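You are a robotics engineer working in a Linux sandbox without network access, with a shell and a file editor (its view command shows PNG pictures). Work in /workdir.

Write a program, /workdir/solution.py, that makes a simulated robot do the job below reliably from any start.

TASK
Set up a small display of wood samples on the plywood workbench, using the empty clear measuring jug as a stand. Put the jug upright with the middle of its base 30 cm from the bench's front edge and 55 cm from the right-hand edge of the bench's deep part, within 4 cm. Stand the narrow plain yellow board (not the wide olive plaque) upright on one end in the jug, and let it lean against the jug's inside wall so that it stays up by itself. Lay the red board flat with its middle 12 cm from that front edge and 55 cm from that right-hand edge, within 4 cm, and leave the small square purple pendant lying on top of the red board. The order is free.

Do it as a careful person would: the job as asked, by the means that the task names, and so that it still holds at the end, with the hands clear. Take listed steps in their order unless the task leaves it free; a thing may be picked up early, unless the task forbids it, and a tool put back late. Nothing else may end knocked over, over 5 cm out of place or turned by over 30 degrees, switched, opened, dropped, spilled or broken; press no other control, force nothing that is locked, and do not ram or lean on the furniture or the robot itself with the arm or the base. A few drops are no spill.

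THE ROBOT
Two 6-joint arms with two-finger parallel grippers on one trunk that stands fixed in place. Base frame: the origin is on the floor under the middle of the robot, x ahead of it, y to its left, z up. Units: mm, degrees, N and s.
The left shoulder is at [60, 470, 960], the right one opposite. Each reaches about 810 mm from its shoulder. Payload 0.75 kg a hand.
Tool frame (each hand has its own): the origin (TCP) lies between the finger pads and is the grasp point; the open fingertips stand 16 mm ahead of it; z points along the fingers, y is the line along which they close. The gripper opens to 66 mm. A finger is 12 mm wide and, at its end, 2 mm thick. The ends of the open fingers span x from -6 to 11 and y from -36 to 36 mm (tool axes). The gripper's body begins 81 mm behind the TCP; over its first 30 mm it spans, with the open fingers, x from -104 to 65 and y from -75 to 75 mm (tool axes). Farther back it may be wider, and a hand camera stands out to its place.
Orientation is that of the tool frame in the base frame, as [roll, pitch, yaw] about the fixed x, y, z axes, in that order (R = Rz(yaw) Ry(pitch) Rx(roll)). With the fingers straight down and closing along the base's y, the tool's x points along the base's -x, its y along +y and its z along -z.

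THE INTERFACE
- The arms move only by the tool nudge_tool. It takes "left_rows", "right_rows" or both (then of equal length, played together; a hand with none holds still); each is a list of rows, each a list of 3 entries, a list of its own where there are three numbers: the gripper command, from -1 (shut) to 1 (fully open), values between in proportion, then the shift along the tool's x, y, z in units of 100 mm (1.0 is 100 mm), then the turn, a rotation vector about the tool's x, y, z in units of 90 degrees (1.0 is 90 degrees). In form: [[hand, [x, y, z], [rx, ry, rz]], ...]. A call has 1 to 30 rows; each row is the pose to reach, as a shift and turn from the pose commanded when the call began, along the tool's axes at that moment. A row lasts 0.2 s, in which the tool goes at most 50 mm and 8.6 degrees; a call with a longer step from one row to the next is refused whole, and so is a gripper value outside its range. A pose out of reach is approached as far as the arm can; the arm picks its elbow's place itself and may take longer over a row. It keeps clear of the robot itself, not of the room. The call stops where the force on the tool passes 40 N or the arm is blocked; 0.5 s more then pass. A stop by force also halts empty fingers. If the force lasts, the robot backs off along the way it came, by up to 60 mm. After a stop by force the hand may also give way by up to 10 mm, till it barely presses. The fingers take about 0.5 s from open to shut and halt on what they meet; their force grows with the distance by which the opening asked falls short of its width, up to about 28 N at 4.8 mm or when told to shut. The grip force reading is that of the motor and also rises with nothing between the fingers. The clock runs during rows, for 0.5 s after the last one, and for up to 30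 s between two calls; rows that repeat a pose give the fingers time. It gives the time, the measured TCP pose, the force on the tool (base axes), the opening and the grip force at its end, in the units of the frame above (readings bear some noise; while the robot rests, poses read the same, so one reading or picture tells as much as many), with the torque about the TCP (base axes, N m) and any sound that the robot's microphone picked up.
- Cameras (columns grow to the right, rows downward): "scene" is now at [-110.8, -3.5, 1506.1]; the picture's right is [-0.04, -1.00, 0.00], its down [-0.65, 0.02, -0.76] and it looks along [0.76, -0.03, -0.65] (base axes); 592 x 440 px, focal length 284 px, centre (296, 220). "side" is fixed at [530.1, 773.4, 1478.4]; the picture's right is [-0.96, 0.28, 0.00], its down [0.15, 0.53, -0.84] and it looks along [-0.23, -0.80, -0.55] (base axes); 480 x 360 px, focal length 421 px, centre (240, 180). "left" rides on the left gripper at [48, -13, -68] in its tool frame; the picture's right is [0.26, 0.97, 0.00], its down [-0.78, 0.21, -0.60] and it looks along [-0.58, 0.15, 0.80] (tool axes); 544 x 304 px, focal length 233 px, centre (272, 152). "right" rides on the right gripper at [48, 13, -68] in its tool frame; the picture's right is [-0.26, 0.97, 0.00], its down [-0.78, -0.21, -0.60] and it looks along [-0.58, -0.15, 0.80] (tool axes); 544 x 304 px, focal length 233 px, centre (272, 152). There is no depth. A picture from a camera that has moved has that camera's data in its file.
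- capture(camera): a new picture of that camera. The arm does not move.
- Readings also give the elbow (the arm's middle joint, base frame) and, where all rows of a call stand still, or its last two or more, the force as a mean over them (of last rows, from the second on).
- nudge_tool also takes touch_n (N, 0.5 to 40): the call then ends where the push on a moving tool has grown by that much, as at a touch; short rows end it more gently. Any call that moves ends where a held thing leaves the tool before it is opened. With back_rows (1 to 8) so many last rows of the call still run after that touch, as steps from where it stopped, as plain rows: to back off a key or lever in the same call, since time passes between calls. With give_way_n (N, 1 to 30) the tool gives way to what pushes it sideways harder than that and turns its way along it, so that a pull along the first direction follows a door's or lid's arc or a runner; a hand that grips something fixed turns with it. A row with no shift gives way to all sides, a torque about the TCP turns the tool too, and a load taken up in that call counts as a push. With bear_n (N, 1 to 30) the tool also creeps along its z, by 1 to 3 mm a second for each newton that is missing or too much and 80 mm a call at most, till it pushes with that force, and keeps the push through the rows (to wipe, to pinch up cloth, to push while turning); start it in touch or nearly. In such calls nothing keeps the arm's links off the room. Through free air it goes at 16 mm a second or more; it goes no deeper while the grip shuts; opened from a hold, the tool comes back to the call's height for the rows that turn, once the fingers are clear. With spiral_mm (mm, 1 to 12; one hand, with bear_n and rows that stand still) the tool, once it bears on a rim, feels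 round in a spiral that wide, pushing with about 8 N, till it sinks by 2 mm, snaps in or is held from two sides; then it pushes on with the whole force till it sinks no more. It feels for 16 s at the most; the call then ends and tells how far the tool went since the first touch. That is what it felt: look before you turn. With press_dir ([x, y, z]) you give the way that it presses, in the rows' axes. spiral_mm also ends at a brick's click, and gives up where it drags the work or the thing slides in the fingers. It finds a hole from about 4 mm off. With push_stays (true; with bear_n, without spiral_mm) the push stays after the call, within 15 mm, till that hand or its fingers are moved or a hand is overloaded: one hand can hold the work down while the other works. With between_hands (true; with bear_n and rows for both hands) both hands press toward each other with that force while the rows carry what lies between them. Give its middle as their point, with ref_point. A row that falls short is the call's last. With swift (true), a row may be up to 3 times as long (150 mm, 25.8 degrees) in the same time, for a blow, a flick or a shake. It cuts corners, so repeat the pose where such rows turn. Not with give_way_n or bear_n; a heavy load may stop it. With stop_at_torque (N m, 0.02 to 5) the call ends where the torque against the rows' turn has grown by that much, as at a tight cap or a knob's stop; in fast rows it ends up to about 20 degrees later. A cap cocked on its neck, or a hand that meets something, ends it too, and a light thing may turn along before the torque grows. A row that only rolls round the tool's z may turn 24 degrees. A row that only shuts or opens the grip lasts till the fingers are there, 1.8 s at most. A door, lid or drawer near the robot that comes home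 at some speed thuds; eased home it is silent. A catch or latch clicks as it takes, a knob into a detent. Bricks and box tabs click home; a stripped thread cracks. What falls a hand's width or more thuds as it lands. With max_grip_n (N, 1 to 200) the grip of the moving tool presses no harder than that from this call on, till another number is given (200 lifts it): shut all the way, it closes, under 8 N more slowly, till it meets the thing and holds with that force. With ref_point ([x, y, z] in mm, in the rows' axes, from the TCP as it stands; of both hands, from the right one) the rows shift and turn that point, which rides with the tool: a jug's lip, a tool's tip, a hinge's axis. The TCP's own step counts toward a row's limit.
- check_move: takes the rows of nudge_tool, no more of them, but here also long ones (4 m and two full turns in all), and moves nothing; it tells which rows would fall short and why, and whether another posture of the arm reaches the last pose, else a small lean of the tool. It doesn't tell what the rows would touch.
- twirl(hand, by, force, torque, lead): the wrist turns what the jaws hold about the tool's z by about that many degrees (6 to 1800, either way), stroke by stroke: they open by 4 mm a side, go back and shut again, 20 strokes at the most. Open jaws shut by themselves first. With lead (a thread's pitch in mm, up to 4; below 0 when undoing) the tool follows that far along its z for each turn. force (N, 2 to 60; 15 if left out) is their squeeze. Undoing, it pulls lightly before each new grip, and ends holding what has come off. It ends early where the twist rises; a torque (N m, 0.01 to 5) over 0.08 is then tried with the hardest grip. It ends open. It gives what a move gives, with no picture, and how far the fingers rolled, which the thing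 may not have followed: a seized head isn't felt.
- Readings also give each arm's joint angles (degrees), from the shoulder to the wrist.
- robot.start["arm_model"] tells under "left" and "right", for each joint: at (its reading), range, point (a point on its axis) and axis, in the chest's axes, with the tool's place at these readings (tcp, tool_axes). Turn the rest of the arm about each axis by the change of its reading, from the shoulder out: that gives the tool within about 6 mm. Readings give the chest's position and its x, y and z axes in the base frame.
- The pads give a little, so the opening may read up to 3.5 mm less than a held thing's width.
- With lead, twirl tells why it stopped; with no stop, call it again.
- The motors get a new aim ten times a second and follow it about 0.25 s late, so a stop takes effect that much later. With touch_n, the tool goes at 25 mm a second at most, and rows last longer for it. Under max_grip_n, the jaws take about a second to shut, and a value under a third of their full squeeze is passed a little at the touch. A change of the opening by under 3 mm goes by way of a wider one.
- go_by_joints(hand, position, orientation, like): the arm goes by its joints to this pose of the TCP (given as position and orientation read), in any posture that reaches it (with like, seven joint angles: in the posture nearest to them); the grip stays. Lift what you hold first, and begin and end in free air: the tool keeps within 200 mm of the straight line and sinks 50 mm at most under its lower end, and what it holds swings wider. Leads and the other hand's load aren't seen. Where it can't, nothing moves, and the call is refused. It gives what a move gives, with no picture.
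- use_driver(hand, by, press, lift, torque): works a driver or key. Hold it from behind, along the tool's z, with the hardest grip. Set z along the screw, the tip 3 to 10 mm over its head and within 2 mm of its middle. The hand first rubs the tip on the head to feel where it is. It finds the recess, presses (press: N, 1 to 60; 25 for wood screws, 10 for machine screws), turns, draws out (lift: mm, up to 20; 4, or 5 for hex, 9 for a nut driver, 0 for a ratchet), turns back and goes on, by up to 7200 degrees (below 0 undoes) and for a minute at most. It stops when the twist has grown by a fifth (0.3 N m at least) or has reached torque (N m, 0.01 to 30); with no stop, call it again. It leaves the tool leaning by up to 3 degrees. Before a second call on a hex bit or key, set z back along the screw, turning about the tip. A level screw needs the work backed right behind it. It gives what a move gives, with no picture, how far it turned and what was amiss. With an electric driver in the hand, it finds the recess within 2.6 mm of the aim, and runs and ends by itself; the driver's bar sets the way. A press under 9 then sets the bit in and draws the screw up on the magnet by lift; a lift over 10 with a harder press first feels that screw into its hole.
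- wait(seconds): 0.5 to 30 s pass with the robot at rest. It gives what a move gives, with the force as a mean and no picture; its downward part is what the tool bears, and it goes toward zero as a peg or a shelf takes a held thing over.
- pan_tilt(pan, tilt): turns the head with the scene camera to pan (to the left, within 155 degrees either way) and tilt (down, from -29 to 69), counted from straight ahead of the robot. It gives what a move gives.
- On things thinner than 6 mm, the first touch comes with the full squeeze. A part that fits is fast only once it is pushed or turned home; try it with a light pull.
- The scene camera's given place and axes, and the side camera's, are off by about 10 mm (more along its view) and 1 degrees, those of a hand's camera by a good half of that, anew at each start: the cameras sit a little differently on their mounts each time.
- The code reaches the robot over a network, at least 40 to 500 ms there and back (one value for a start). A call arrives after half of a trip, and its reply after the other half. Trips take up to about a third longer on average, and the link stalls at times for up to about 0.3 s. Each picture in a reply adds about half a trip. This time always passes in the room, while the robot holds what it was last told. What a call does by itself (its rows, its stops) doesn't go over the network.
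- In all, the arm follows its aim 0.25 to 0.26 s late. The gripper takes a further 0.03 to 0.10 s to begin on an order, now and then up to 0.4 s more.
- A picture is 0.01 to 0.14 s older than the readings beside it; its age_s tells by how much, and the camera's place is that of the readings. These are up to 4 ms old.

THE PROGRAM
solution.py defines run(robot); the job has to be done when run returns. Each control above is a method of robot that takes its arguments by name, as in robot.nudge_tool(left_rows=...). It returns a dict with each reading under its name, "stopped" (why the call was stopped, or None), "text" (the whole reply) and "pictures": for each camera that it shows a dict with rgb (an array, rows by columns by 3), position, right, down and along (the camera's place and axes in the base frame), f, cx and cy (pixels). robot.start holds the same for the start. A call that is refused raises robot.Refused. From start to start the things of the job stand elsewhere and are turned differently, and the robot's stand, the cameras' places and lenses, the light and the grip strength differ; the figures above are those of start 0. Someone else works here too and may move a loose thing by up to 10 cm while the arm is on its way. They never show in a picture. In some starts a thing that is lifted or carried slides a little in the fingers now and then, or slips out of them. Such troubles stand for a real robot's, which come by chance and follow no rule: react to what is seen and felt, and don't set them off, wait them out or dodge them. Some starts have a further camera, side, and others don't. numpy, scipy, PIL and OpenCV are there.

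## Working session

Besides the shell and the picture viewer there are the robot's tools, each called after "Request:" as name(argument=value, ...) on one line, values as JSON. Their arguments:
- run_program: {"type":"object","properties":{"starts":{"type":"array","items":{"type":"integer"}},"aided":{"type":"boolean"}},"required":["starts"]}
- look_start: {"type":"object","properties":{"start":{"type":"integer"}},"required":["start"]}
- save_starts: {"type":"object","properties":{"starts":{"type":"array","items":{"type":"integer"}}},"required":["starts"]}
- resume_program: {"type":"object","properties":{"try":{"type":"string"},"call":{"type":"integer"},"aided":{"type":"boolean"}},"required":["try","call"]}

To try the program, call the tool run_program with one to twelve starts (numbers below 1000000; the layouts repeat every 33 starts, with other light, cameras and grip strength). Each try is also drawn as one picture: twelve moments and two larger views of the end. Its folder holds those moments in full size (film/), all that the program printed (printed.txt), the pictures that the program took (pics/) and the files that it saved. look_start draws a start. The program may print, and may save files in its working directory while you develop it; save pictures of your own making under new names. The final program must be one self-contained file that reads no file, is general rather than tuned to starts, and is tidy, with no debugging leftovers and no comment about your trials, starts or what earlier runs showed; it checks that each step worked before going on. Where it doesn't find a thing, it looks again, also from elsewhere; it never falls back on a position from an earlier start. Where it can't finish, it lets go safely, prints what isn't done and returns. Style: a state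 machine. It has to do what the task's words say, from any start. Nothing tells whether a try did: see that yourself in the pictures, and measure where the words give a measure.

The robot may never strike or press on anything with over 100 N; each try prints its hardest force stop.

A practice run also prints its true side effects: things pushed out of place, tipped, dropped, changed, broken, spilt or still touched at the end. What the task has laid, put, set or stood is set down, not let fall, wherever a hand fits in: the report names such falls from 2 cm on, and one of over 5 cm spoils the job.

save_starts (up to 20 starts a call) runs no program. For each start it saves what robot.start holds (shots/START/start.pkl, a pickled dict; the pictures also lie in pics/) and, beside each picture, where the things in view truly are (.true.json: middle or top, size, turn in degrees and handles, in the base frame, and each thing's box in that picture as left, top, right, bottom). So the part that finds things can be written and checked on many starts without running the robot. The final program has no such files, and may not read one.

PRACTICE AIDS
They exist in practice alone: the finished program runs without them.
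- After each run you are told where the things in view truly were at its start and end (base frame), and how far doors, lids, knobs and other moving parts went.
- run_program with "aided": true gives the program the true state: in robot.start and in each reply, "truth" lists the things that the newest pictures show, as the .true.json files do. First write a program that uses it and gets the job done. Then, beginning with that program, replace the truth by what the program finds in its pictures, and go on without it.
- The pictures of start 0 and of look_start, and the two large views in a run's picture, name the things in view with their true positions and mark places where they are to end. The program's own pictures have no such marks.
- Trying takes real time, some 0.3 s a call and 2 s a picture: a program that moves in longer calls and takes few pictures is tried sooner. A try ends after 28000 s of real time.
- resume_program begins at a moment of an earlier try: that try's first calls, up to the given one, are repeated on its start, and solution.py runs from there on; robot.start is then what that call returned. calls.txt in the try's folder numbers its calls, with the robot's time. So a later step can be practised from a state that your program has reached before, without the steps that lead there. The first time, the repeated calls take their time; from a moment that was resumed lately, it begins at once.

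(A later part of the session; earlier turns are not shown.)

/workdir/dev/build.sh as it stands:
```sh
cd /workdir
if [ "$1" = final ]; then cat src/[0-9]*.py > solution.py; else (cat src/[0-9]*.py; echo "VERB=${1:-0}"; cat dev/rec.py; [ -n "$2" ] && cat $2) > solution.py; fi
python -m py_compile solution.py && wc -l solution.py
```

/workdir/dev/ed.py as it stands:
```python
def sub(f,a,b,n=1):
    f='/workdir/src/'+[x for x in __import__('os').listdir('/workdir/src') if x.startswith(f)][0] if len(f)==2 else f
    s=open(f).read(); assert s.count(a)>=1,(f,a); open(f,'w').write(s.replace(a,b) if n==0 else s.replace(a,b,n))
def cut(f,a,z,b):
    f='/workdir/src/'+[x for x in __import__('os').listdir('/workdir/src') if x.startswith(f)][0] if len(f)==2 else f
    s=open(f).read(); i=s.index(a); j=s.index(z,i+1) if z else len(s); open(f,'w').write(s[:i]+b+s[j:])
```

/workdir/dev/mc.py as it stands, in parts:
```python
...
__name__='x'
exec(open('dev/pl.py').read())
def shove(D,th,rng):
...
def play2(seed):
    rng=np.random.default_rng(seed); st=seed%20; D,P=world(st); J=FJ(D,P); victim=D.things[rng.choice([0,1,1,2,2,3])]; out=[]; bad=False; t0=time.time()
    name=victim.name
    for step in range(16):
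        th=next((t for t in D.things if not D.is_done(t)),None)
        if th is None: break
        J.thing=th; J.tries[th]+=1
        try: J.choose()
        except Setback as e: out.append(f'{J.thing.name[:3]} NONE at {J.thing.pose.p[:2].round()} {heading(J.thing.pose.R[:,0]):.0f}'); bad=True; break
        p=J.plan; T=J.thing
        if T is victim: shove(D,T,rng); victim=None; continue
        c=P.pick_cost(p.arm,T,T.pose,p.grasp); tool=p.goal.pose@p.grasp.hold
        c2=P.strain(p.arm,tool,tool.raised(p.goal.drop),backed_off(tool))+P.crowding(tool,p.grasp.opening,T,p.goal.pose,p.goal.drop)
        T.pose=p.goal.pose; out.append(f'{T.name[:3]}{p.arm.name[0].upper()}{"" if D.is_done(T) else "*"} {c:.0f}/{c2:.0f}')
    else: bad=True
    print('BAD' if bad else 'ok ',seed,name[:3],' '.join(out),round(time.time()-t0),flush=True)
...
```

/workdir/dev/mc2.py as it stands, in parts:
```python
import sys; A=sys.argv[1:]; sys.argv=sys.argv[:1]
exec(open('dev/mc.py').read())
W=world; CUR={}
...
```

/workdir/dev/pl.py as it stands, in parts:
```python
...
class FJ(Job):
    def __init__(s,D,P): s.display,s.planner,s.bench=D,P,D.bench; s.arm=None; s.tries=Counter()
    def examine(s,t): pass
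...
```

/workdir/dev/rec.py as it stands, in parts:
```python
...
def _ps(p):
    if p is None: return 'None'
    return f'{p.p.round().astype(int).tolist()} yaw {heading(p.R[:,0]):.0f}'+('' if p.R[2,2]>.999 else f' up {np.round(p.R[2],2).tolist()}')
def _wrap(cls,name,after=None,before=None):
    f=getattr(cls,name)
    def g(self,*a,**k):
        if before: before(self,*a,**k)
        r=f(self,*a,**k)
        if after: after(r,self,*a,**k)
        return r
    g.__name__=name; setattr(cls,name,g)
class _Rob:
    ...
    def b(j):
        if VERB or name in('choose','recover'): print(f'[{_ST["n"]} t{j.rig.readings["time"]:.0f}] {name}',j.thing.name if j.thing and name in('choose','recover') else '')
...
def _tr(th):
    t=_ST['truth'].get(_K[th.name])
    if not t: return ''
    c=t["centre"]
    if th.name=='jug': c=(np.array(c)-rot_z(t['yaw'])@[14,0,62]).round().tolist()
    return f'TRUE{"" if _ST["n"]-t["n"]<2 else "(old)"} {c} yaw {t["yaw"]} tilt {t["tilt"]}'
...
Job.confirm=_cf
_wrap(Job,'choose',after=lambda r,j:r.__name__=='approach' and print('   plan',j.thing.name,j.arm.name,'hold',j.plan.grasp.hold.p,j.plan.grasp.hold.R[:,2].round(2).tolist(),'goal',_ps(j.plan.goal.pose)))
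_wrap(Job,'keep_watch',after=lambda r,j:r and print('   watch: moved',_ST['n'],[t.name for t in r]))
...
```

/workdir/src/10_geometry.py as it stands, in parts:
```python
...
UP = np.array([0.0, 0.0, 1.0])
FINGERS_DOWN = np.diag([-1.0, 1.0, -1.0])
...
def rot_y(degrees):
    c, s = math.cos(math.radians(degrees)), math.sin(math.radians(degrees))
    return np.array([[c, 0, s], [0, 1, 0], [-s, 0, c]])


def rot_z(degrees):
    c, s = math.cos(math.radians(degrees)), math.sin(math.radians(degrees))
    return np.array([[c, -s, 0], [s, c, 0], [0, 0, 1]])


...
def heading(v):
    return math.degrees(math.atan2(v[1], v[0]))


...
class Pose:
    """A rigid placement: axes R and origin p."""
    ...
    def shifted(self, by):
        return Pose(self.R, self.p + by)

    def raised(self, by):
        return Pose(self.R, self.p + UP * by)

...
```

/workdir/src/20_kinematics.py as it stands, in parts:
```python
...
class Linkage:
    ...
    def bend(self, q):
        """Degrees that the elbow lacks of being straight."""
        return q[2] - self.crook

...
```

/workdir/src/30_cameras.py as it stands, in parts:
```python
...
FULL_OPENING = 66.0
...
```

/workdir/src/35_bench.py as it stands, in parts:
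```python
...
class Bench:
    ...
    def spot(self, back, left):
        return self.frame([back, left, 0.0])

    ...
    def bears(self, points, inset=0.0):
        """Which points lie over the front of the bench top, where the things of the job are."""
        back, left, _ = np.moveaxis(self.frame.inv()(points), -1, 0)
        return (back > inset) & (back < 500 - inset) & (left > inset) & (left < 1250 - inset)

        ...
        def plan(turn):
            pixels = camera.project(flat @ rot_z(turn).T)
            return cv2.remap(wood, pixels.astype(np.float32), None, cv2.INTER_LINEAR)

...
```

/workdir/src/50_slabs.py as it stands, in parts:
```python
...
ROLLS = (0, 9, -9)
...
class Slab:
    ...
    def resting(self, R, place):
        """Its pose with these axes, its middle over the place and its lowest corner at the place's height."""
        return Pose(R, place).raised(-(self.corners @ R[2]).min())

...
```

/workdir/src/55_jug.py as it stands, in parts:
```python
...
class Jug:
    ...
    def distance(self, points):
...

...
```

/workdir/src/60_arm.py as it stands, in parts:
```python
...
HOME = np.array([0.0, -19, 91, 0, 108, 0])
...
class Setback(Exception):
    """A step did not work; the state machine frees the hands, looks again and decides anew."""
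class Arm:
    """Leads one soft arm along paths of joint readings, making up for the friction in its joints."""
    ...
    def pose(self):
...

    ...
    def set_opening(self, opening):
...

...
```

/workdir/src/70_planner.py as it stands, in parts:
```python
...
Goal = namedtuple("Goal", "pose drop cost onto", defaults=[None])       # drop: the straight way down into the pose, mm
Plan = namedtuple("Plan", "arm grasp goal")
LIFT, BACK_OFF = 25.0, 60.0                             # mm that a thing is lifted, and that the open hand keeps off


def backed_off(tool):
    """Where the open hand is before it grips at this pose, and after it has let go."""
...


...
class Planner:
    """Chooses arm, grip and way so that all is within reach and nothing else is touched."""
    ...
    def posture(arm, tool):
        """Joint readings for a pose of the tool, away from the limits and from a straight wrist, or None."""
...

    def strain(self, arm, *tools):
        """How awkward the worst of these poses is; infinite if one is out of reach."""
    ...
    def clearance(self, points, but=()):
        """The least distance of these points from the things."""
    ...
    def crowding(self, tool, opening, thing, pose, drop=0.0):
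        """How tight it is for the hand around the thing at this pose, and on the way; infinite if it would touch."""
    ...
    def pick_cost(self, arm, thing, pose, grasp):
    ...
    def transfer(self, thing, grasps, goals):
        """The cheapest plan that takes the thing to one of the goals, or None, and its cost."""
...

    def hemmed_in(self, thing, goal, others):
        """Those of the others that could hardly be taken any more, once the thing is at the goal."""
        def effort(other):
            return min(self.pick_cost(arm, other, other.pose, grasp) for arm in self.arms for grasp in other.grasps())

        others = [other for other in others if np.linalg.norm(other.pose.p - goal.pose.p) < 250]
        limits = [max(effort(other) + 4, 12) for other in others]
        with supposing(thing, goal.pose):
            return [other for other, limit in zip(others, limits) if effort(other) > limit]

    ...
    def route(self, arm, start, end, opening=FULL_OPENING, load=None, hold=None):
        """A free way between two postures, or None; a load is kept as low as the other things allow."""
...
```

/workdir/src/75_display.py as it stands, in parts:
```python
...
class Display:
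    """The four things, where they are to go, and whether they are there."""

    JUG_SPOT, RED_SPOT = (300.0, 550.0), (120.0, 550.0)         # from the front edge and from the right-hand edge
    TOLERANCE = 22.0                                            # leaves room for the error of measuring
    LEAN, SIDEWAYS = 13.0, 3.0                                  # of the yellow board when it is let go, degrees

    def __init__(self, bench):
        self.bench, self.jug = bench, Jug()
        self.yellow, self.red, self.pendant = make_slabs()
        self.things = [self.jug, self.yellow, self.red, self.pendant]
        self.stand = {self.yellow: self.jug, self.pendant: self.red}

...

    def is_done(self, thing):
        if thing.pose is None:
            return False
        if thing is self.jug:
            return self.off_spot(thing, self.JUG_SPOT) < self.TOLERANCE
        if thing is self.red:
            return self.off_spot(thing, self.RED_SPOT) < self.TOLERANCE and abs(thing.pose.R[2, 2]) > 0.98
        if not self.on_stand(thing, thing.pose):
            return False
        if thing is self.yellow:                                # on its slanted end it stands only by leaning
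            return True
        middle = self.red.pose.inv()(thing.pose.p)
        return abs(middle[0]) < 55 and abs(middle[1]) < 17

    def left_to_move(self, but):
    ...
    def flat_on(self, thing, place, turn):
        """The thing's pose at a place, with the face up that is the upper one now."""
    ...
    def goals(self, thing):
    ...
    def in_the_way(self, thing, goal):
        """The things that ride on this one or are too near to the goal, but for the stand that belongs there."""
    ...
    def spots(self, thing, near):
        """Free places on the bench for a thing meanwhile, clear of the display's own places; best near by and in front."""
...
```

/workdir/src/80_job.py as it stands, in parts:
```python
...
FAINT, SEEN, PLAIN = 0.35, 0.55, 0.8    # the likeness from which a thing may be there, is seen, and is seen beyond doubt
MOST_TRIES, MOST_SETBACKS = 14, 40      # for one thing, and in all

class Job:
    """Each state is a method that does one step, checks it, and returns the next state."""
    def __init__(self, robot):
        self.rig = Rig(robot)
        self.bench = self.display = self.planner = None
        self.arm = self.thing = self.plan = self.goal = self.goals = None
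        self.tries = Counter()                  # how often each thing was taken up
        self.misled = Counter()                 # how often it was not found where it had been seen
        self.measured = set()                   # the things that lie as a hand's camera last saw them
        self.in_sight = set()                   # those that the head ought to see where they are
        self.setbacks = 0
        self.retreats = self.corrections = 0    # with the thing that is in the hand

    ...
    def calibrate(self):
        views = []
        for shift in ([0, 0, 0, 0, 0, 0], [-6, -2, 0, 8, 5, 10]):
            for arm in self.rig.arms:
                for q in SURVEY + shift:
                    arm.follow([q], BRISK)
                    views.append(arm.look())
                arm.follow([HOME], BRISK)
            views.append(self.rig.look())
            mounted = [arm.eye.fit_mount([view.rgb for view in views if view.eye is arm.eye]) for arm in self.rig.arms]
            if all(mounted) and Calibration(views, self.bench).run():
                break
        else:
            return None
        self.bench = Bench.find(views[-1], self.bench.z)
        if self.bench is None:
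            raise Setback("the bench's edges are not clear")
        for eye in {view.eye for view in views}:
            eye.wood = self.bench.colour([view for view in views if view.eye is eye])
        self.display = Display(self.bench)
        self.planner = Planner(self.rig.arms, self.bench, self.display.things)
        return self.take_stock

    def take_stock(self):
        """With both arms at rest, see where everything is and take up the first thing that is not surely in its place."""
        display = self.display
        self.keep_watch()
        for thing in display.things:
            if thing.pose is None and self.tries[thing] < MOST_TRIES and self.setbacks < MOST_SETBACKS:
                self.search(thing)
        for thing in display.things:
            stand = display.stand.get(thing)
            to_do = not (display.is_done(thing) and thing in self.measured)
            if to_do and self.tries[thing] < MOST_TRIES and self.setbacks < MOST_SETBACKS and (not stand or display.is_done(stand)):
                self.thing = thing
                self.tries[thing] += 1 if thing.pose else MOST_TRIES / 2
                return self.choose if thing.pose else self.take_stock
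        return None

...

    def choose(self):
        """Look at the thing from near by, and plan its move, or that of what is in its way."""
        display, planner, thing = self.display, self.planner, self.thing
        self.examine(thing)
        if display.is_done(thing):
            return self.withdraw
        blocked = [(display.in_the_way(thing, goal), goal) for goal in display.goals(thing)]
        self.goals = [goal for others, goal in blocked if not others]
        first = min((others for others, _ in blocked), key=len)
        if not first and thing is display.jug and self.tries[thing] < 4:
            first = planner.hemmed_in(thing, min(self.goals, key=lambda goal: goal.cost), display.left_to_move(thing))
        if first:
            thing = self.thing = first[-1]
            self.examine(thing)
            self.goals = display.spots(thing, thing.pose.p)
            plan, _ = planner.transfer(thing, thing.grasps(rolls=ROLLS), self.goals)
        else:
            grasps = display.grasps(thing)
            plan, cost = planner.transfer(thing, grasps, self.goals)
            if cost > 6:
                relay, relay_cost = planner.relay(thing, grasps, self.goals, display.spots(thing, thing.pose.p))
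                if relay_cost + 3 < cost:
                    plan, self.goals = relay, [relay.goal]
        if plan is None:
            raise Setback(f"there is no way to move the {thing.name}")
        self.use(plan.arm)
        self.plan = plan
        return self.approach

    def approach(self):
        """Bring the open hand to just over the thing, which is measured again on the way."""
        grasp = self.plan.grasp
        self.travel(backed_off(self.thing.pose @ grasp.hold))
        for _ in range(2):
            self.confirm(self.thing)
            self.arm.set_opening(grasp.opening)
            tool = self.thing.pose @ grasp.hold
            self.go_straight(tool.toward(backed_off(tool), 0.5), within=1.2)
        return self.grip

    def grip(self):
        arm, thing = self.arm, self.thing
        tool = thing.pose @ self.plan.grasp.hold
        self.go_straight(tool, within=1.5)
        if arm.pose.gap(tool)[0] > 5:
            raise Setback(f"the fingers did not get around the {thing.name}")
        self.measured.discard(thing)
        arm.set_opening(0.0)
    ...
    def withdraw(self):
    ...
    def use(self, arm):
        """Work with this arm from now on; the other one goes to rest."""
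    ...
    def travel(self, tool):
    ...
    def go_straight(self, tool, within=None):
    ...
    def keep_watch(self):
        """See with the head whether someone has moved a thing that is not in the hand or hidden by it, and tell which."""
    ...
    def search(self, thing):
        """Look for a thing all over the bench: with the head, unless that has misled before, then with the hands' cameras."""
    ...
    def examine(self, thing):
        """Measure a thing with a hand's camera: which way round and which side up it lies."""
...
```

```bash
cd /workdir; cat dev/ed.py; cp -r src dev/src_018; python - <<'E'
exec(open('dev/ed.py').read())
sub('70','''Plan = namedtuple("Plan", "arm grasp goal")
''','''Plan = namedtuple("Plan", "arm grasp goal")
Stroke = namedtuple("Stroke", "arm tool shift")         # the tool's pose on top of a board, and the way that it then goes
FINGERTIP = np.array([3.0, 0.0, 16.0])
''')
sub('70','''    def hemmed_in(self''','''    def stroke(self, thing):
        """How shut fingertips, pressed on a board that lies too far off for a grip, best draw it nearer; or None."""
        options, top = [], thing.pose.p + UP * (thing.pose.p[2] - self.bench.z)
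        room = min(15, self.clearance(thing.pose(thing.skin), [thing]) - 1)
        for arm, lean, swing, length in product(self.arms, (30, 38, 45, 51), (0, 25, -25, 50, -50), (130, 90, 50)):
            outward = heading(top - arm.links.shoulder)
            tool = Pose(rot_z(outward) @ rot_y(-lean) @ FINGERS_DOWN, top) @ Pose(p=-FINGERTIP)
            shift = rot_z(outward + swing) @ [-length, 0, 0]
            cost = self.strain(arm, tool, backed_off(tool), tool.shifted(shift)) + (swing / 35) ** 2 + (130 - length) / 25
            ways = np.linspace(0, shift, 6)
            if cost < math.inf and self.clearance(np.vstack(ways[:, None] + thing.pose(thing.skin)), [thing]) > room:
                cost += max(self.crowding(tool.shifted(way), 0, thing, thing.pose.shifted(way)) for way in ways)
                options.append((cost, Stroke(arm, tool, shift)))
        cost, stroke = min(options, key=lambda option: option[0], default=(math.inf, None))
        return stroke if cost < math.inf else None

    def hemmed_in(self''')
sub('80','''        if plan is None:
            raise Setback(f"there is no way to move the {thing.name}")
        self.use(plan.arm)
        self.plan = plan
        return self.approach
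''','''        if plan is None:
            return self.draw_nearer
        self.use(plan.arm)
        self.plan = plan
        return self.approach

    def draw_nearer(self):
        """Slide a piece of wood that cannot be gripped where it lies toward the robot, under the shut fingertips."""
        thing = self.thing
        stroke = None if thing is self.display.jug else self.planner.stroke(thing)
        if stroke is None:
            raise Setback(f"there is no way to move the {thing.name}")
        self.use(stroke.arm)
        self.travel(backed_off(stroke.tool))
        self.arm.set_opening(0.0)
        self.measured.discard(thing)
        self.go_straight(stroke.tool.raised(8), within=2.0)
        self.go_straight(stroke.tool.raised(-PRESS))
        self.go_straight(stroke.tool.raised(-PRESS).shifted(stroke.shift))
        thing.pose = thing.pose.shifted(stroke.shift)
        self.go_straight(backed_off(self.arm.pose))
        self.arm.set_opening(FULL_OPENING)
        return self.withdraw
''')
sub('80','''MOST_TRIES, MOST''','''PRESS = 8.0                             # mm that the fingertips aim below a board's top, to slide it
MOST_TRIES, MOST''')
E
cat > dev/x_drag.py <<'E'

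def _test(j):
    D=j.display; j.thing=Y=D.yellow
    j.examine(Y); s=j.planner.stroke(Y); print('stroke',s.arm.name,s.tool.p,s.tool.R[:,2].round(2).tolist(),s.shift,j.planner.posture(s.arm,s.tool))
    f=Arm.send
    def snd(a,aims):
        while aims:
            part,aims=aims[:4],aims[4:]
            f(a,part)
            if a.opening<10: print('  ',_ST['n'],a.pose(FINGERTIP),j.rig.readings[a.name+'_force'],_tr(Y))
    if SPLIT: Arm.send=snd
    try: j.draw_nearer()
    finally: Arm.send=f
    j.withdraw(); j.keep_watch(); j.examine(Y); print('after',_ps(Y.pose),_tr(Y))
    return None
SPLIT=1
def take_stock(j):
    for t in j.display.things: j.search(t)
    Job.take_stock=lambda j:None
    return _test(j)
Job.take_stock=take_stock
E
bash dev/build.sh 2 dev/x_drag.py; cat runs/018_start40/calls.txt | sed -n 70,85p
```

```text
def sub(f,a,b,n=1):
    f='/workdir/src/'+[x for x in __import__('os').listdir('/workdir/src') if x.startswith(f)][0] if len(f)==2 else f
    s=open(f).read(); assert s.count(a)>=1,(f,a); open(f,'w').write(s.replace(a,b) if n==0 else s.replace(a,b,n))
def cut(f,a,z,b):
    f='/workdir/src/'+[x for x in __import__('os').listdir('/workdir/src') if x.startswith(f)][0] if len(f)==2 else f
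    s=open(f).read(); i=s.index(a); j=s.index(z,i+1) if z else len(s); open(f,'w').write(s[:i]+b+s[j:])
1890 solution.py
70 215.8 s wait
71 216.2 s capture
72 223.5 s nudge_tool
73 230.4 s nudge_tool
74 233.9 s nudge_tool
75 234.2 s capture
76 259.2 s capture
77 259.7 s capture
78 261.1 s capture
79 265.5 s capture
80 268.9 s capture
81 278.7 s nudge_tool
82 280.1 s wait
83 280.4 s capture
84 280.9 s capture
85 286.0 s nudge_tool
```

Request:
run_program(starts=[2], aided=true)

```text
start 2: the program ran to its end; ended at 333 s after 111 calls; force stops 0; side effects: none; picture: runs/019_start2/film.png
truly, at the start (base frame, mm): measuring jug middle [480.0, 156.0, 962.0], turned -90.0 degrees; workbench top [590.0, 163.0, 900.0], turned -90.0 degrees; yellow hardwood offcut middle [584.0, -124.0, 909.0], turned -12.0 degrees; red hardwood offcut middle [390.0, -259.0, 908.0], turned -31.0 degrees; purple pendant blank middle [401.0, 321.0, 904.0], turned -100.0 degrees; blue six-sided coaster middle [565.0, 530.0, 905.0], turned -75.0 degrees; round amber coaster middle [555.0, 735.0, 905.0], turned -20.0 degrees
truly, at the end (base frame, mm): measuring jug middle [480.0, 156.0, 962.0], turned -90.0 degrees; workbench top [590.0, 163.0, 900.0], turned -90.0 degrees; yellow hardwood offcut middle [500.0, -182.0, 909.0], turned -15.0 degrees; red hardwood offcut middle [390.0, -259.0, 908.0], turned -31.0 degrees; purple pendant blank middle [401.0, 321.0, 904.0], turned -100.0 degrees; blue six-sided coaster middle [565.0, 530.0, 905.0], turned -75.0 degrees; green resin and wood plaque middle [830.0, -174.0, 907.0], turned -90.0 degrees; round amber coaster middle [555.0, 735.0, 905.0], turned -20.0 degrees; dark slate three-twenty-grit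 sandpaper middle [684.0, -551.0, 901.0]
truly, parts that move: pink scale power button slides from 0 (shut) to 2 (open) mm: -0 at the start, -0 to -0 on the way, -0 at the end; blue scale tare button slides from 0 (shut) to 2 (open) mm: -0 at the start, -0 to -0 on the way, -0 at the end
, -1.5] TRUE [584.0, -124.0, 909.0] yaw -12.0 tilt 0
   92 [ 592.4 -115.9  925.8] [9.0, 4.6, 3.5] TRUE [584.0, -124.0, 909.0] yaw -12.0 tilt 0
   straight [ 0.6 -0.2 -0. ] [ 0.1 -0.2 -0.3] [9.0, 4.6, 3.5]
   93 [ 593.6 -114.4  921.5] [7.2, 4.4, 12.4] TRUE [586.0, -123.0, 909.0] yaw -12.0 tilt 0
   straight [ 1.6  1.1 11.5] [ 0.8 -1.   0.2] [7.2, 4.4, 12.4]
   94 [ 577.8 -124.6  921.1] [19.9, 11.8, 4.3] TRUE [573.0, -132.0, 909.0] yaw -13.0 tilt 0
   95 [ 563.6 -134.4  922.1] [18.8, 11.3, 3.1] TRUE [564.0, -138.0, 909.0] yaw -13.0 tilt 0
   96 [ 548.2 -145.   922.1] [17.7, 10.2, 4.2] TRUE [552.0, -147.0, 909.0] yaw -15.0 tilt 0
   97 [ 532.2 -154.7  921.8] [16.9, 10.8, 4.7] TRUE [540.0, -154.0, 909.0] yaw -16.0 tilt 0
   98 [ 517.6 -164.2  921.4] [14.9, 10.7, 4.1] TRUE [529.0, -162.0, 909.0] yaw -15.0 tilt 0
   99 [ 501.7 -174.6  922. ] [16.1, 9.2, 7.4] TRUE [514.0, -172.0, 909.0] yaw -15.0 tilt 0
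   100 [ 487.9 -184.1  922.1] [13.3, 8.2, 6.3] TRUE [502.0, -180.0, 909.0] yaw -15.0 tilt 0
   straight [ 3.9  3.4 12. ] [ 1.1 -1.8  0.1] [13.3, 8.2, 6.3]
   101 [ 477.1 -192.1  933.1] [2.9, 2.1, -8.4] TRUE [500.0, -182.0, 909.0] yaw -15.0 tilt 0
   102 [ 473.5 -194.3  955.9] [3.9, 1.6, -8.4] TRUE [500.0, -182.0, 909.0] yaw -15.0 tilt 0
   103 [ 468.2 -197.3  973.2] [0.8, 2.2, -8.9] TRUE [500.0, -182.0, 909.0] yaw -15.0 tilt 0
   straight [-2.3 -1.7 -5.1] [-0.5  0.7 -0. ] [0.8, 2.2, -8.9]
   track jug 107 head 1.04 shift 0 vis 1.00 [484, 177, 899] yaw -91 TRUE [480.0, 170.0, 900.0] yaw -90.0 tilt 0
   track yellow board 107 head 0.91 shift 29 vis 1.00 [509, -175, 908] yaw -14 TRUE [500.0, -182.0, 909.0] yaw -15.0 tilt 0
   track red board 107 head 0.90 shift 0 vis 1.00 [401, -252, 907] yaw -32 TRUE [390.0, -259.0, 908.0] yaw -31.0 tilt 0
   track pendant 107 head 0.83 shift 0 vis 1.00 [403, 328, 903] yaw 38 TRUE [401.0, 321.0, 904.0] yaw -100.0 tilt 0
   watch: moved 107 ['yellow board']
   examine 111 right 0.96 [507, -174, 908] yaw -15 TRUE [500.0, -182.0, 909.0] yaw -15.0 tilt 0
after [507, -174, 908] yaw -15 TRUE [500.0, -182.0, 909.0] yaw -15.0 tilt 0
Not done: jug, yellow board, red board, pendant
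END calls 111 t 332.1 setbacks 0 cpu 45
    jug [484, 177, 899] yaw -90 TRUE [480.0, 170.0, 900.0] yaw -90.0 tilt 0
    yellow board [507, -174, 908] yaw -15 TRUE [500.0, -182.0, 909.0] yaw -15.0 tilt 0
    red board [400, -252, 907] yaw -32 TRUE [390.0, -259.0, 908.0] yaw -31.0 tilt 0
    pendant [404, 328, 903] yaw 37 TRUE [401.0, 321.0, 904.0] yaw -100.0 tilt 0
```

```bash
cd /workdir; python - <<'E'
exec(open('dev/ed.py').read())
cut('70','    def stroke(self','    def hemmed_in','''    def stroke(self, thing, bound):
        """How shut fingertips, pressed on a flat piece of wood, best draw it nearer at a cost under bound; or None."""
        best, top = None, thing.pose.p + UP * thing.thickness / 2
        room = min(15, self.clearance(thing.pose(thing.skin), [thing]) - 1)
        for arm, lean, swing, length in product(self.arms, (30, 38, 45, 51), (0, 25, -25, 50, -50), (130, 90, 50)):
            outward = heading(top - arm.links.shoulder)
            tool = Pose(rot_z(outward) @ rot_y(-lean) @ FINGERS_DOWN, top) @ Pose(p=-FINGERTIP)
            way = np.linspace(0, rot_z(outward + swing) @ [-length, 0, 0], 6)
            swept = np.vstack(way[:, None] + thing.pose(thing.skin))
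            cost = self.strain(arm, tool, backed_off(tool), tool.shifted(way[-1])) + (swing / 35) ** 2 + (130 - length) / 25
            if cost < bound and self.bench.bears(swept, 25).all() and self.clearance(swept, [thing]) > room:
                cost += max(self.crowding(tool.shifted(by), 0, thing, thing.pose.shifted(by)) for by in way)
                if cost < bound and self.route(arm, HOME, self.posture(arm, backed_off(tool))):
                    best, bound = Stroke(arm, tool, way[-1]), cost
        return best

''')
cut('80','    def choose(self','    def approach(self','''    def choose(self):
        """Look at the thing from near by; if another one is in its way, that is taken up first."""
        display, thing = self.display, self.thing
        self.examine(thing)
        if display.is_done(thing):
            return self.withdraw
        blocked = [(display.in_the_way(thing, goal), goal) for goal in display.goals(thing)]
        self.goals = [goal for others, goal in blocked if not others]
        first = min((others for others, _ in blocked), key=len)
        if not first and thing is display.jug and self.tries[thing] < 4:
            first = self.planner.hemmed_in(thing, min(self.goals, key=lambda goal: goal.cost), display.left_to_move(thing))
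        if first:
            self.thing = first[-1]
            self.examine(self.thing)
            self.goals = display.spots(self.thing, self.thing.pose.p)
        return self.make_plan

    def make_plan(self):
        """Choose how to move the thing: straight to a goal, by way of a free spot, or by sliding it nearer first."""
        display, planner, thing = self.display, self.planner, self.thing
        if thing is self.wanted:
            grasps = display.grasps(thing)
            plan, cost = planner.transfer(thing, grasps, self.goals)
            if cost > 6:
                relay, relay_cost = planner.relay(thing, grasps, self.goals, display.spots(thing, thing.pose.p))
                if relay_cost + 3 < cost:
                    plan, self.goals = relay, [relay.goal]
        else:
            plan, _ = planner.transfer(thing, thing.grasps(rolls=ROLLS), self.goals)
        effort = planner.pick_cost(plan.arm, thing, thing.pose, plan.grasp) if plan else math.inf
        self.stroke = planner.stroke(thing, effort - 10) if display.lies_flat(thing) else None
        if self.stroke:
            self.use(self.stroke.arm)
            return self.slide_nearer
        if plan is None:
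            self.order.sort(key=lambda other: other is self.wanted)
            raise Setback(f"there is no way to move the {thing.name} yet")
        self.use(plan.arm)
        self.plan = plan
        return self.approach

    def slide_nearer(self):
        """Draw the thing toward the robot under the shut fingertips; where it has got to is then seen anew."""
        arm, thing, (_, tool, shift) = self.arm, self.thing, self.stroke
        self.travel(backed_off(tool))
        arm.set_opening(0.0)
        self.measured.discard(thing)
        self.go_straight(tool.raised(PRESS), within=2.0)
        self.go_straight(tool.raised(-PRESS))
        self.go_straight(tool.raised(-PRESS).shifted(shift))
        thing.pose = thing.pose.shifted(shift)
        self.go_straight(backed_off(arm.pose))
        arm.set_opening(FULL_OPENING)
        return self.withdraw

''')
sub('80','''        self.arm = self.thing = self.plan = self.goal = self.goals = None
''','''        self.order = []                         # in which the things are taken up
        self.wanted = self.thing = None         # the thing that is next to be put in its place, and the one to move for that
        self.arm = self.plan = self.stroke = self.goal = self.goals = None
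''')
sub('80','''        self.planner = Planner(self.rig.arms, self.bench, self.display.things)
''','''        self.planner = Planner(self.rig.arms, self.bench, self.display.things)
        self.order = list(self.display.things)
''')
sub('80','''        for thing in display.things:
            stand = display.stand.get(thing)
''','''        for thing in self.order:
            stand = display.stand.get(thing)
''')
sub('80','''                self.thing = thing
                self.tries''','''                self.wanted = self.thing = thing
                self.tries''')
sub('75','''    def is_done(self''','''    def lies_flat(self, thing):
        """Whether this is a piece of wood that lies on the bench on one of its faces."""
        return thing is not self.jug and abs(thing.pose.R[2, 2]) > 0.98 and thing.pose.p[2] < self.bench.z + thing.thickness

    def is_done(self''')
sub('75','''self.TOLERANCE and abs(thing.pose.R[2, 2]) > 0.98''','''self.TOLERANCE and self.lies_flat(thing)''')
sub('75','TOLERANCE = 22.0 ','TOLERANCE = 19.0 ')
sub('dev/rec.py',"_wrap(Job,'choose',after=lambda r,j:r.__name__=='approach'","_wrap(Job,'slide_nearer',before=lambda j:print('   slide',_ST['n'],j.thing.name,j.arm.name,j.stroke.tool.p,j.stroke.shift,j.planner.posture(j.arm,j.stroke.tool),_tr(j.thing)),after=lambda r,j:print('   slid',_tr(j.thing)))\n_wrap(Job,'make_plan',after=lambda r,j:r.__name__=='approach'")
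sub('dev/pl.py',"s.tries=Counter()","s.tries=Counter(); s.order=list(D.things)")
sub('dev/mc.py',"""        th=next((t for t in D.things if not D.is_done(t)),None)
        if th is None: break
        J.thing=th; J.tries[th]+=1
        try: J.choose()
        except Setback as e: out.append(f'{J.thing.name[:3]} NONE at {J.thing.pose.p[:2].round()} {heading(J.thing.pose.R[:,0]):.0f}'); bad=True; break
""","""        th=next((t for t in J.order if not D.is_done(t) and (t not in D.stand or D.is_done(D.stand[t]))),None)
        if th is None: break
        J.wanted=J.thing=th; J.tries[th]+=1
        try: nx=J.choose()()
        except Setback as e:
            out.append(f'{J.thing.name[:3]} NONE at {J.thing.pose.p[:2].round()} {heading(J.thing.pose.R[:,0]):.0f}')
            if sum('NONE' in o for o in out)>2: bad=True; break
            continue
        if nx.__name__=='slide_nearer':
            s=J.stroke; out.append(f'{J.thing.name[:3]} SLIDE{s.arm.name[0].upper()} {np.linalg.norm(s.shift):.0f} b{s.arm.links.bend(P.posture(s.arm,s.tool)):.0f}'); J.thing.pose=J.thing.pose.shifted(.75*s.shift); continue
""")
E
cat > dev/mc3.py <<'E'
import sys; A=sys.argv[1:]; sys.argv=sys.argv[:1]
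exec(open('dev/mc.py').read())
W=world; CUR={}
def world(st):
    rng=np.random.default_rng(2000+CUR['seed']); D,P=W(st); b=D.bench
    while True:
        for t,bk,lf,yw in ((D.yellow,(320,385),(340,470),(70,170)),(D.red,(150,340),(150,360),(0,360)),(D.pendant,(25,230),(680,850),(0,360))):
            t.pose=t.resting(rot_z(rng.uniform(*yw)+180*rng.integers(2)),b.spot(rng.uniform(*bk),rng.uniform(*lf)))
        if all(b.bears(t.pose(t.skin),5).all() and all(o.distance(t.pose(t.skin)).min()>25 for o in D.things if o is not t) for t in D.things): return D,P
for seed in eval(A[0]): CUR['seed']=seed; D=world(seed%20)[0]; print(D.bench.corner,D.yellow.pose.p[:2].round(),end=' '); play2(seed)
E
(timeout 560 python dev/mc3.py 'range(0,40,2)' > /tmp/a.txt 2>&1 & timeout 560 python dev/mc3.py 'range(1,40,2)' > /tmp/b.txt 2>&1; wait); cat /tmp/a.txt /tmp/b.txt
```

```text
[ 230.  -384.5] [566.  52.] ok  0 pen yelL* 7/2 jugL 1/0 yelL 0/3 redR* 0/0 redL 0/0 penL 0/0 19
[ 230.  -484.5] [ 593. -125.] ok  2 pen jugL 2/0 yelR* 7/0 yelR 0/5 redR 2/0 penL 0/0 11
[ 230.  -584.5] [ 610. -158.] BAD 4 red jugR 2/0 yel NONE at [ 610. -158.] 134 redR 0/0 penL 1/0 yel NONE at [ 610. -158.] 134 yel NONE at [ 610. -158.] 134 17
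[ 230.  -584.5] [ 570. -198.] ok  6 yel jugR 2/0 yel SLIDER 130 b53 yelR 1/4 redR 0/0 penL 1/0 29
[ 280.  -484.5] [620. -31.] BAD 8 red jugL 3/0 yel NONE at [620. -31.] 74 redR 10/2 penL 0/0 yel NONE at [620. -31.] 74 yel NONE at [620. -31.] 74 29
[ 230.  -585.5] [ 566. -136.] ok  10 red yelR* 5/0 jugR 2/0 yelR 0/4 redR 0/0 penL 1/0 8
[ 230.  -584.5] [ 573. -207.] ok  12 red jugR 2/0 yelR* 6/0 yelR 0/4 redR 1/0 penL 1/0 34
[ 230.  -584.5] [ 571. -158.] ok  14 jug jugR 1/0 yel SLIDER 90 b73 yelR* 4/0 yelR 1/4 redR 0/0 penL 1/0 16
[ 280.  -484.5] [ 642. -109.] ok  16 red jugL 3/0 yel SLIDER 130 b40 yelR 1/6 redR 2/0 penL 0/0 10
[ 230.  -585.5] [ 609. -117.] ok  18 pen yel SLIDER 90 b54 yelR* 8/0 jugR 2/0 yelR 0/4 redR 0/0 penL 1/0 8
[ 230.  -384.5] [606.  49.] ok  20 pen yelL* 13/0 jugL 1/0 yelL 0/3 red SLIDER 130 b65 redR* 0/0 redL 0/0 penL 0/0 23
[ 230.  -484.5] [ 592. -103.] ok  22 red jugL 2/0 yelR 3/5 redR 2/0 penL 0/0 12
[ 230.  -584.5] [ 570. -141.] ok  24 yel yel SLIDER 130 b61 jugR 2/0 yelR* 1/0 yelR 0/4 redR 0/0 penL 1/0 23
[ 230.  -584.5] [ 591. -147.] ok  26 pen yelR* 6/0 jugR 2/0 yelR 1/4 redR 0/0 penL 1/0 9
[ 280.  -484.5] [648. -16.] ok  28 red yel SLIDER 50 b30 yel SLIDER 130 b40 jugL 3/0 yel NONE at [ 625. -147.] 109 redR 6/0 penL 0/0 yel SLIDER 130 b56 yelR 5/6 42
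[ 230.  -585.5] [ 604. -197.] ok  30 jug jugR 1/0 yel SLIDER 90 b60 yelR 4/4 redR 0/0 penL 1/0 21
[ 230.  -584.5] [ 577. -116.] ok  32 pen yel SLIDER 130 b53 jugR 2/0 yelR* 4/0 yelR 0/4 redR 0/0 penL 1/0 12
[ 230.  -584.5] [ 570. -218.] ok  34 jug jugR 2/0 yelR* 8/0 yelR 1/4 redR 0/0 penL 1/0 11
[ 280.  -484.5] [ 633. -109.] ok  36 yel jugL 3/0 yel SLIDER 130 b44 yelR* 1/0 yelL 1/4 redR 3/0 penL 0/0 20
[ 230.  -585.5] [ 565. -243.] ok  38 yel jugR 2/0 yelR* 8/0 yelR 0/4 redR 0/0 penL 1/0 18
[ 230.  -484.5] [581. -19.] ok  1 yel yel SLIDER 50 b38 yel NONE at [566. -54.] 112 redR 2/0 penL 0/0 yel SLIDER 130 b54 jugL 2/0 yel SLIDER 130 b58 yelR 1/5 28
[ 280.  -535.5] [ 623. -170.] ok  3 red jugL 4/1 yelR 7/5 redR 1/0 penL 1/0 11
[ 230.  -585.5] [ 602. -129.] ok  5 red yel SLIDER 130 b47 jugR 2/0 yelR* 9/0 yelR 1/4 redR 0/0 penL 1/0 11
[ 230.  -384.5] [564.  41.] ok  7 pen yelL* 10/0 jugL 1/0 yelR* 0/0 yelL 0/3 redR 7/1 penL 0/0 22
[ 230.  -584.5] [ 614. -189.] ok  9 yel jugR 2/0 yelR 8/4 redR 0/0 penL 1/0 23
[ 230.  -484.5] [ 594. -114.] ok  11 jug jugL 2/0 yel NONE at [ 594. -114.] -35 redR 2/0 penL 0/0 yel SLIDER 130 b46 yelR 1/4 29
[ 230.  -484.5] [563. -22.] ok  13 pen yelR* 11/0 jugL 2/0 yelR* 0/0 yelL 1/4 redR 2/0 penL 0/0 18
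[ 230.  -484.5] [600. -19.] ok  15 pen yel SLIDER 130 b42 jugL 2/0 yel SLIDER 130 b45 yelR* 4/0 yelL 1/4 redR 2/0 penL 0/0 15
[ 230.  -585.5] [ 603. -186.] ok  17 red yelR* 3/0 jugR 2/0 yelR 0/4 redR 0/0 penL 1/0 5
[ 230.  -484.5] [572. -19.] ok  19 red yelR* 12/0 jugL 2/0 yelR 0/5 redR 2/0 penL 0/0 6
[ 230.  -484.5] [ 589. -103.] ok  21 yel jugL 2/0 yel SLIDER 130 b58 yel SLIDER 130 b52 yelR* 2/0 yelL 1/4 redR 2/0 penL 0/0 28
[ 280.  -535.5] [ 612. -116.] ok  23 jug yelR* 11/0 jugR 2/0 yelR 0/5 redR 1/0 penL 1/0 8
[ 230.  -585.5] [ 604. -137.] ok  25 red yelR* 5/0 jugR 2/0 yelR 0/4 redR 0/0 penL 1/0 9
[ 230.  -384.5] [555.  20.] ok  27 jug jugL 1/0 yelR* 8/0 yelL 1/3 redR 6/0 penL 0/0 21
[ 230.  -584.5] [ 577. -147.] ok  29 pen yelR* 7/0 jugR 2/0 yelR* 0/0 yelR 0/4 redR 0/0 penL 1/0 14
[ 230.  -484.5] [562. -15.] ok  31 red yel SLIDER 130 b44 jugL 2/0 yelR* 6/0 yelL 1/4 redR 3/0 penL 0/0 14
[ 230.  -484.5] [591. -65.] ok  33 pen jugL 2/0 yelR* 9/0 yelR 0/5 redR 2/0 penL 0/0 15
[ 230.  -484.5] [ 595. -138.] ok  35 jug jugL 2/0 yelR 6/6 redR 2/0 penL 0/0 15
[ 230.  -585.5] [ 610. -228.] ok  37 jug jugR 1/0 yelR* 4/0 yelR 0/4 redR 0/0 penL 1/0 11
[ 230.  -484.5] [604. -39.] ok  39 pen yel SLIDER 130 b47 jugL 2/0 yel SLIDER 130 b64 yelR 1/5 redR 2/0 penL 0/0 24
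```

```bash
cd /workdir; python - <<'E'
exec(open('dev/ed.py').read())
sub('70','limits = [max(effort(other) + 4, 12) for other in others]','limits = [np.clip(effort(other) + 4, 12, 16) for other in others]')
sub('80','self.tries[thing] < 4:','self.tries[thing] < MOST_TRIES / 2:')
E
cat > dev/x_far.py <<'E'

_ts=Job.take_stock; _PH={'k':0}
def take_stock(j):
    D=j.display; Y=D.yellow; P=j.planner; _PH['k']+=1
    if _PH['k']==1:
        for t in D.things: j.search(t)
        j.examine(Y); j.thing=Y; a=j.rig.arms[1]
        G=[]
        for back,left in product(range(250,345,15),range(330,451,20)):
            p=j.bench.spot(back,left); o=heading(p-a.links.shoulder); d=np.linalg.norm((p-a.links.shoulder)[:2])
            for t in (90,-90):
                g=Goal(D.flat_on(Y,p,o+t),LIFT,abs(d-585)/5+(345-back)/40)
                if not D.in_the_way(Y,g): G.append(g)
        j.goals=sorted(G,key=lambda g:g.cost)[:30]; j.plan,c=P.transfer(Y,Y.grasps(rolls=ROLLS),j.goals); print('STAGE',c,_ps(j.plan.goal.pose)); j.use(j.plan.arm)
        return j.approach
    if _PH['k']==2:
        j.examine(Y); a=j.rig.arms[1]; o=heading(Y.pose.p-a.links.shoulder)
        tool=Pose(rot_z(o)@rot_y(-48)@FINGERS_DOWN,Y.pose.p+UP*9.5-rot_z(o)[:,0]*12)@Pose(p=-FINGERTIP)
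        j.stroke=Stroke(a,tool,rot_z(o)@[105,0,0]); j.use(a); print('STAGE push')
        return j.slide_nearer
    if _PH['k']==3: print('STAGED',_ST['n'],_tr(Y))
    return _ts(j)
Job.take_stock=take_stock
E
bash dev/build.sh 0 dev/x_far.py
(timeout 300 python dev/mc3.py '[4,8,28,40,42,44,46,48,50,52]' > /tmp/a.txt 2>&1 & timeout 300 python dev/mc3.py 'range(41,61,2)' > /tmp/b.txt 2>&1; wait); cat /tmp/a.txt /tmp/b.txt
```

```text
1908 solution.py
[ 230.  -584.5] [ 610. -158.] ok  4 red yel SLIDER 130 b51 jugR 2/0 yelR* 4/0 yelR 1/4 redR 0/0 penL 1/0 17
[ 280.  -484.5] [620. -31.] ok  8 red yel SLIDER 130 b38 yelR* 3/0 jugL 3/0 yelR 0/6 redR 10/2 penL 0/0 26
[ 280.  -484.5] [648. -16.] ok  28 red yel SLIDER 50 b30 yel SLIDER 130 b40 yel NONE at [ 625. -147.] 109 redR 6/0 penL 0/0 yel SLIDER 130 b56 jugL 3/0 yelR 5/6 28
[ 230.  -384.5] [573.  18.] ok  40 red yelL* 6/0 jugL 1/0 yelR* 1/0 yelL 1/3 redR* 0/0 redL 0/0 penL 0/0 36
[ 230.  -484.5] [ 610. -109.] ok  42 jug yelR* 10/0 jugL 2/0 yelR 1/5 redR 2/0 penL 0/0 21
[ 230.  -584.5] [ 562. -174.] BAD 44 red jugR 2/0 yel NONE at [ 562. -174.] 115 redR 0/0 penL 1/0 yel NONE at [ 562. -174.] 115 yel NONE at [ 562. -174.] 115 77
[ 230.  -584.5] [ 583. -130.] ok  46 red yel SLIDER 130 b54 jugR 2/0 yelR 1/4 redR 0/0 penL 1/0 7
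[ 280.  -484.5] [650. -19.] ok  48 jug yel SLIDER 90 b31 yel SLIDER 130 b45 jugL 3/0 yelR* 5/0 yelL 1/4 redR 3/0 penL 0/0 12
[ 230.  -585.5] [ 553. -241.] ok  50 red jugR 2/0 yelR 3/4 redR 0/0 penL 1/0 12
[ 230.  -584.5] [ 580. -194.] ok  52 pen jugR 2/0 yel SLIDER 130 b76 yelR 1/4 redR 0/0 penL 1/0 26
[ 230.  -484.5] [557. -64.] ok  41 red yel SLIDER 130 b47 jugL 2/0 yelL 5/4 redR 2/0 penL 0/0 22
[ 280.  -535.5] [ 611. -140.] ok  43 red yel SLIDER 130 b47 jugL 4/1 yelR 6/5 redR 1/0 penL 1/0 20
[ 230.  -585.5] [ 589. -167.] ok  45 pen yelR* 3/0 jugR 2/0 yelR 0/4 redR 0/0 penL 1/0 5
[ 230.  -384.5] [555. -33.] ok  47 jug yelL* 7/0 jugL 1/0 yelL 0/3 redR* 0/0 redL 0/0 penL 0/0 13
[ 230.  -584.5] [ 564. -126.] ok  49 jug yel SLIDER 130 b59 jugR 1/0 yelR 1/4 redR 0/0 penL 1/0 7
[ 230.  -484.5] [577. -21.] ok  51 yel yel SLIDER 130 b40 jugL 2/0 yelR 2/4 redR 2/0 penL 0/0 18
[ 230.  -484.5] [592. -32.] ok  53 red yel NONE at [592. -32.] 147 redR 2/0 penL 3/0 yel SLIDER 130 b37 jugL 2/0 yelR* 6/0 yelR 0/5 15
[ 230.  -484.5] [552. -41.] ok  55 pen yel SLIDER 130 b54 yelL* 4/0 jugL 2/0 yelR 0/5 redR 2/0 penL 0/0 7
[ 230.  -585.5] [ 565. -185.] ok  57 jug jugR 1/0 yel SLIDER 90 b86 yelR 1/4 redR 0/0 penL 1/0 10
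[ 230.  -484.5] [551. -28.] ok  59 red yel SLIDER 130 b51 jugL 2/0 yelR 1/4 redR 2/1 penL 0/0 7
```

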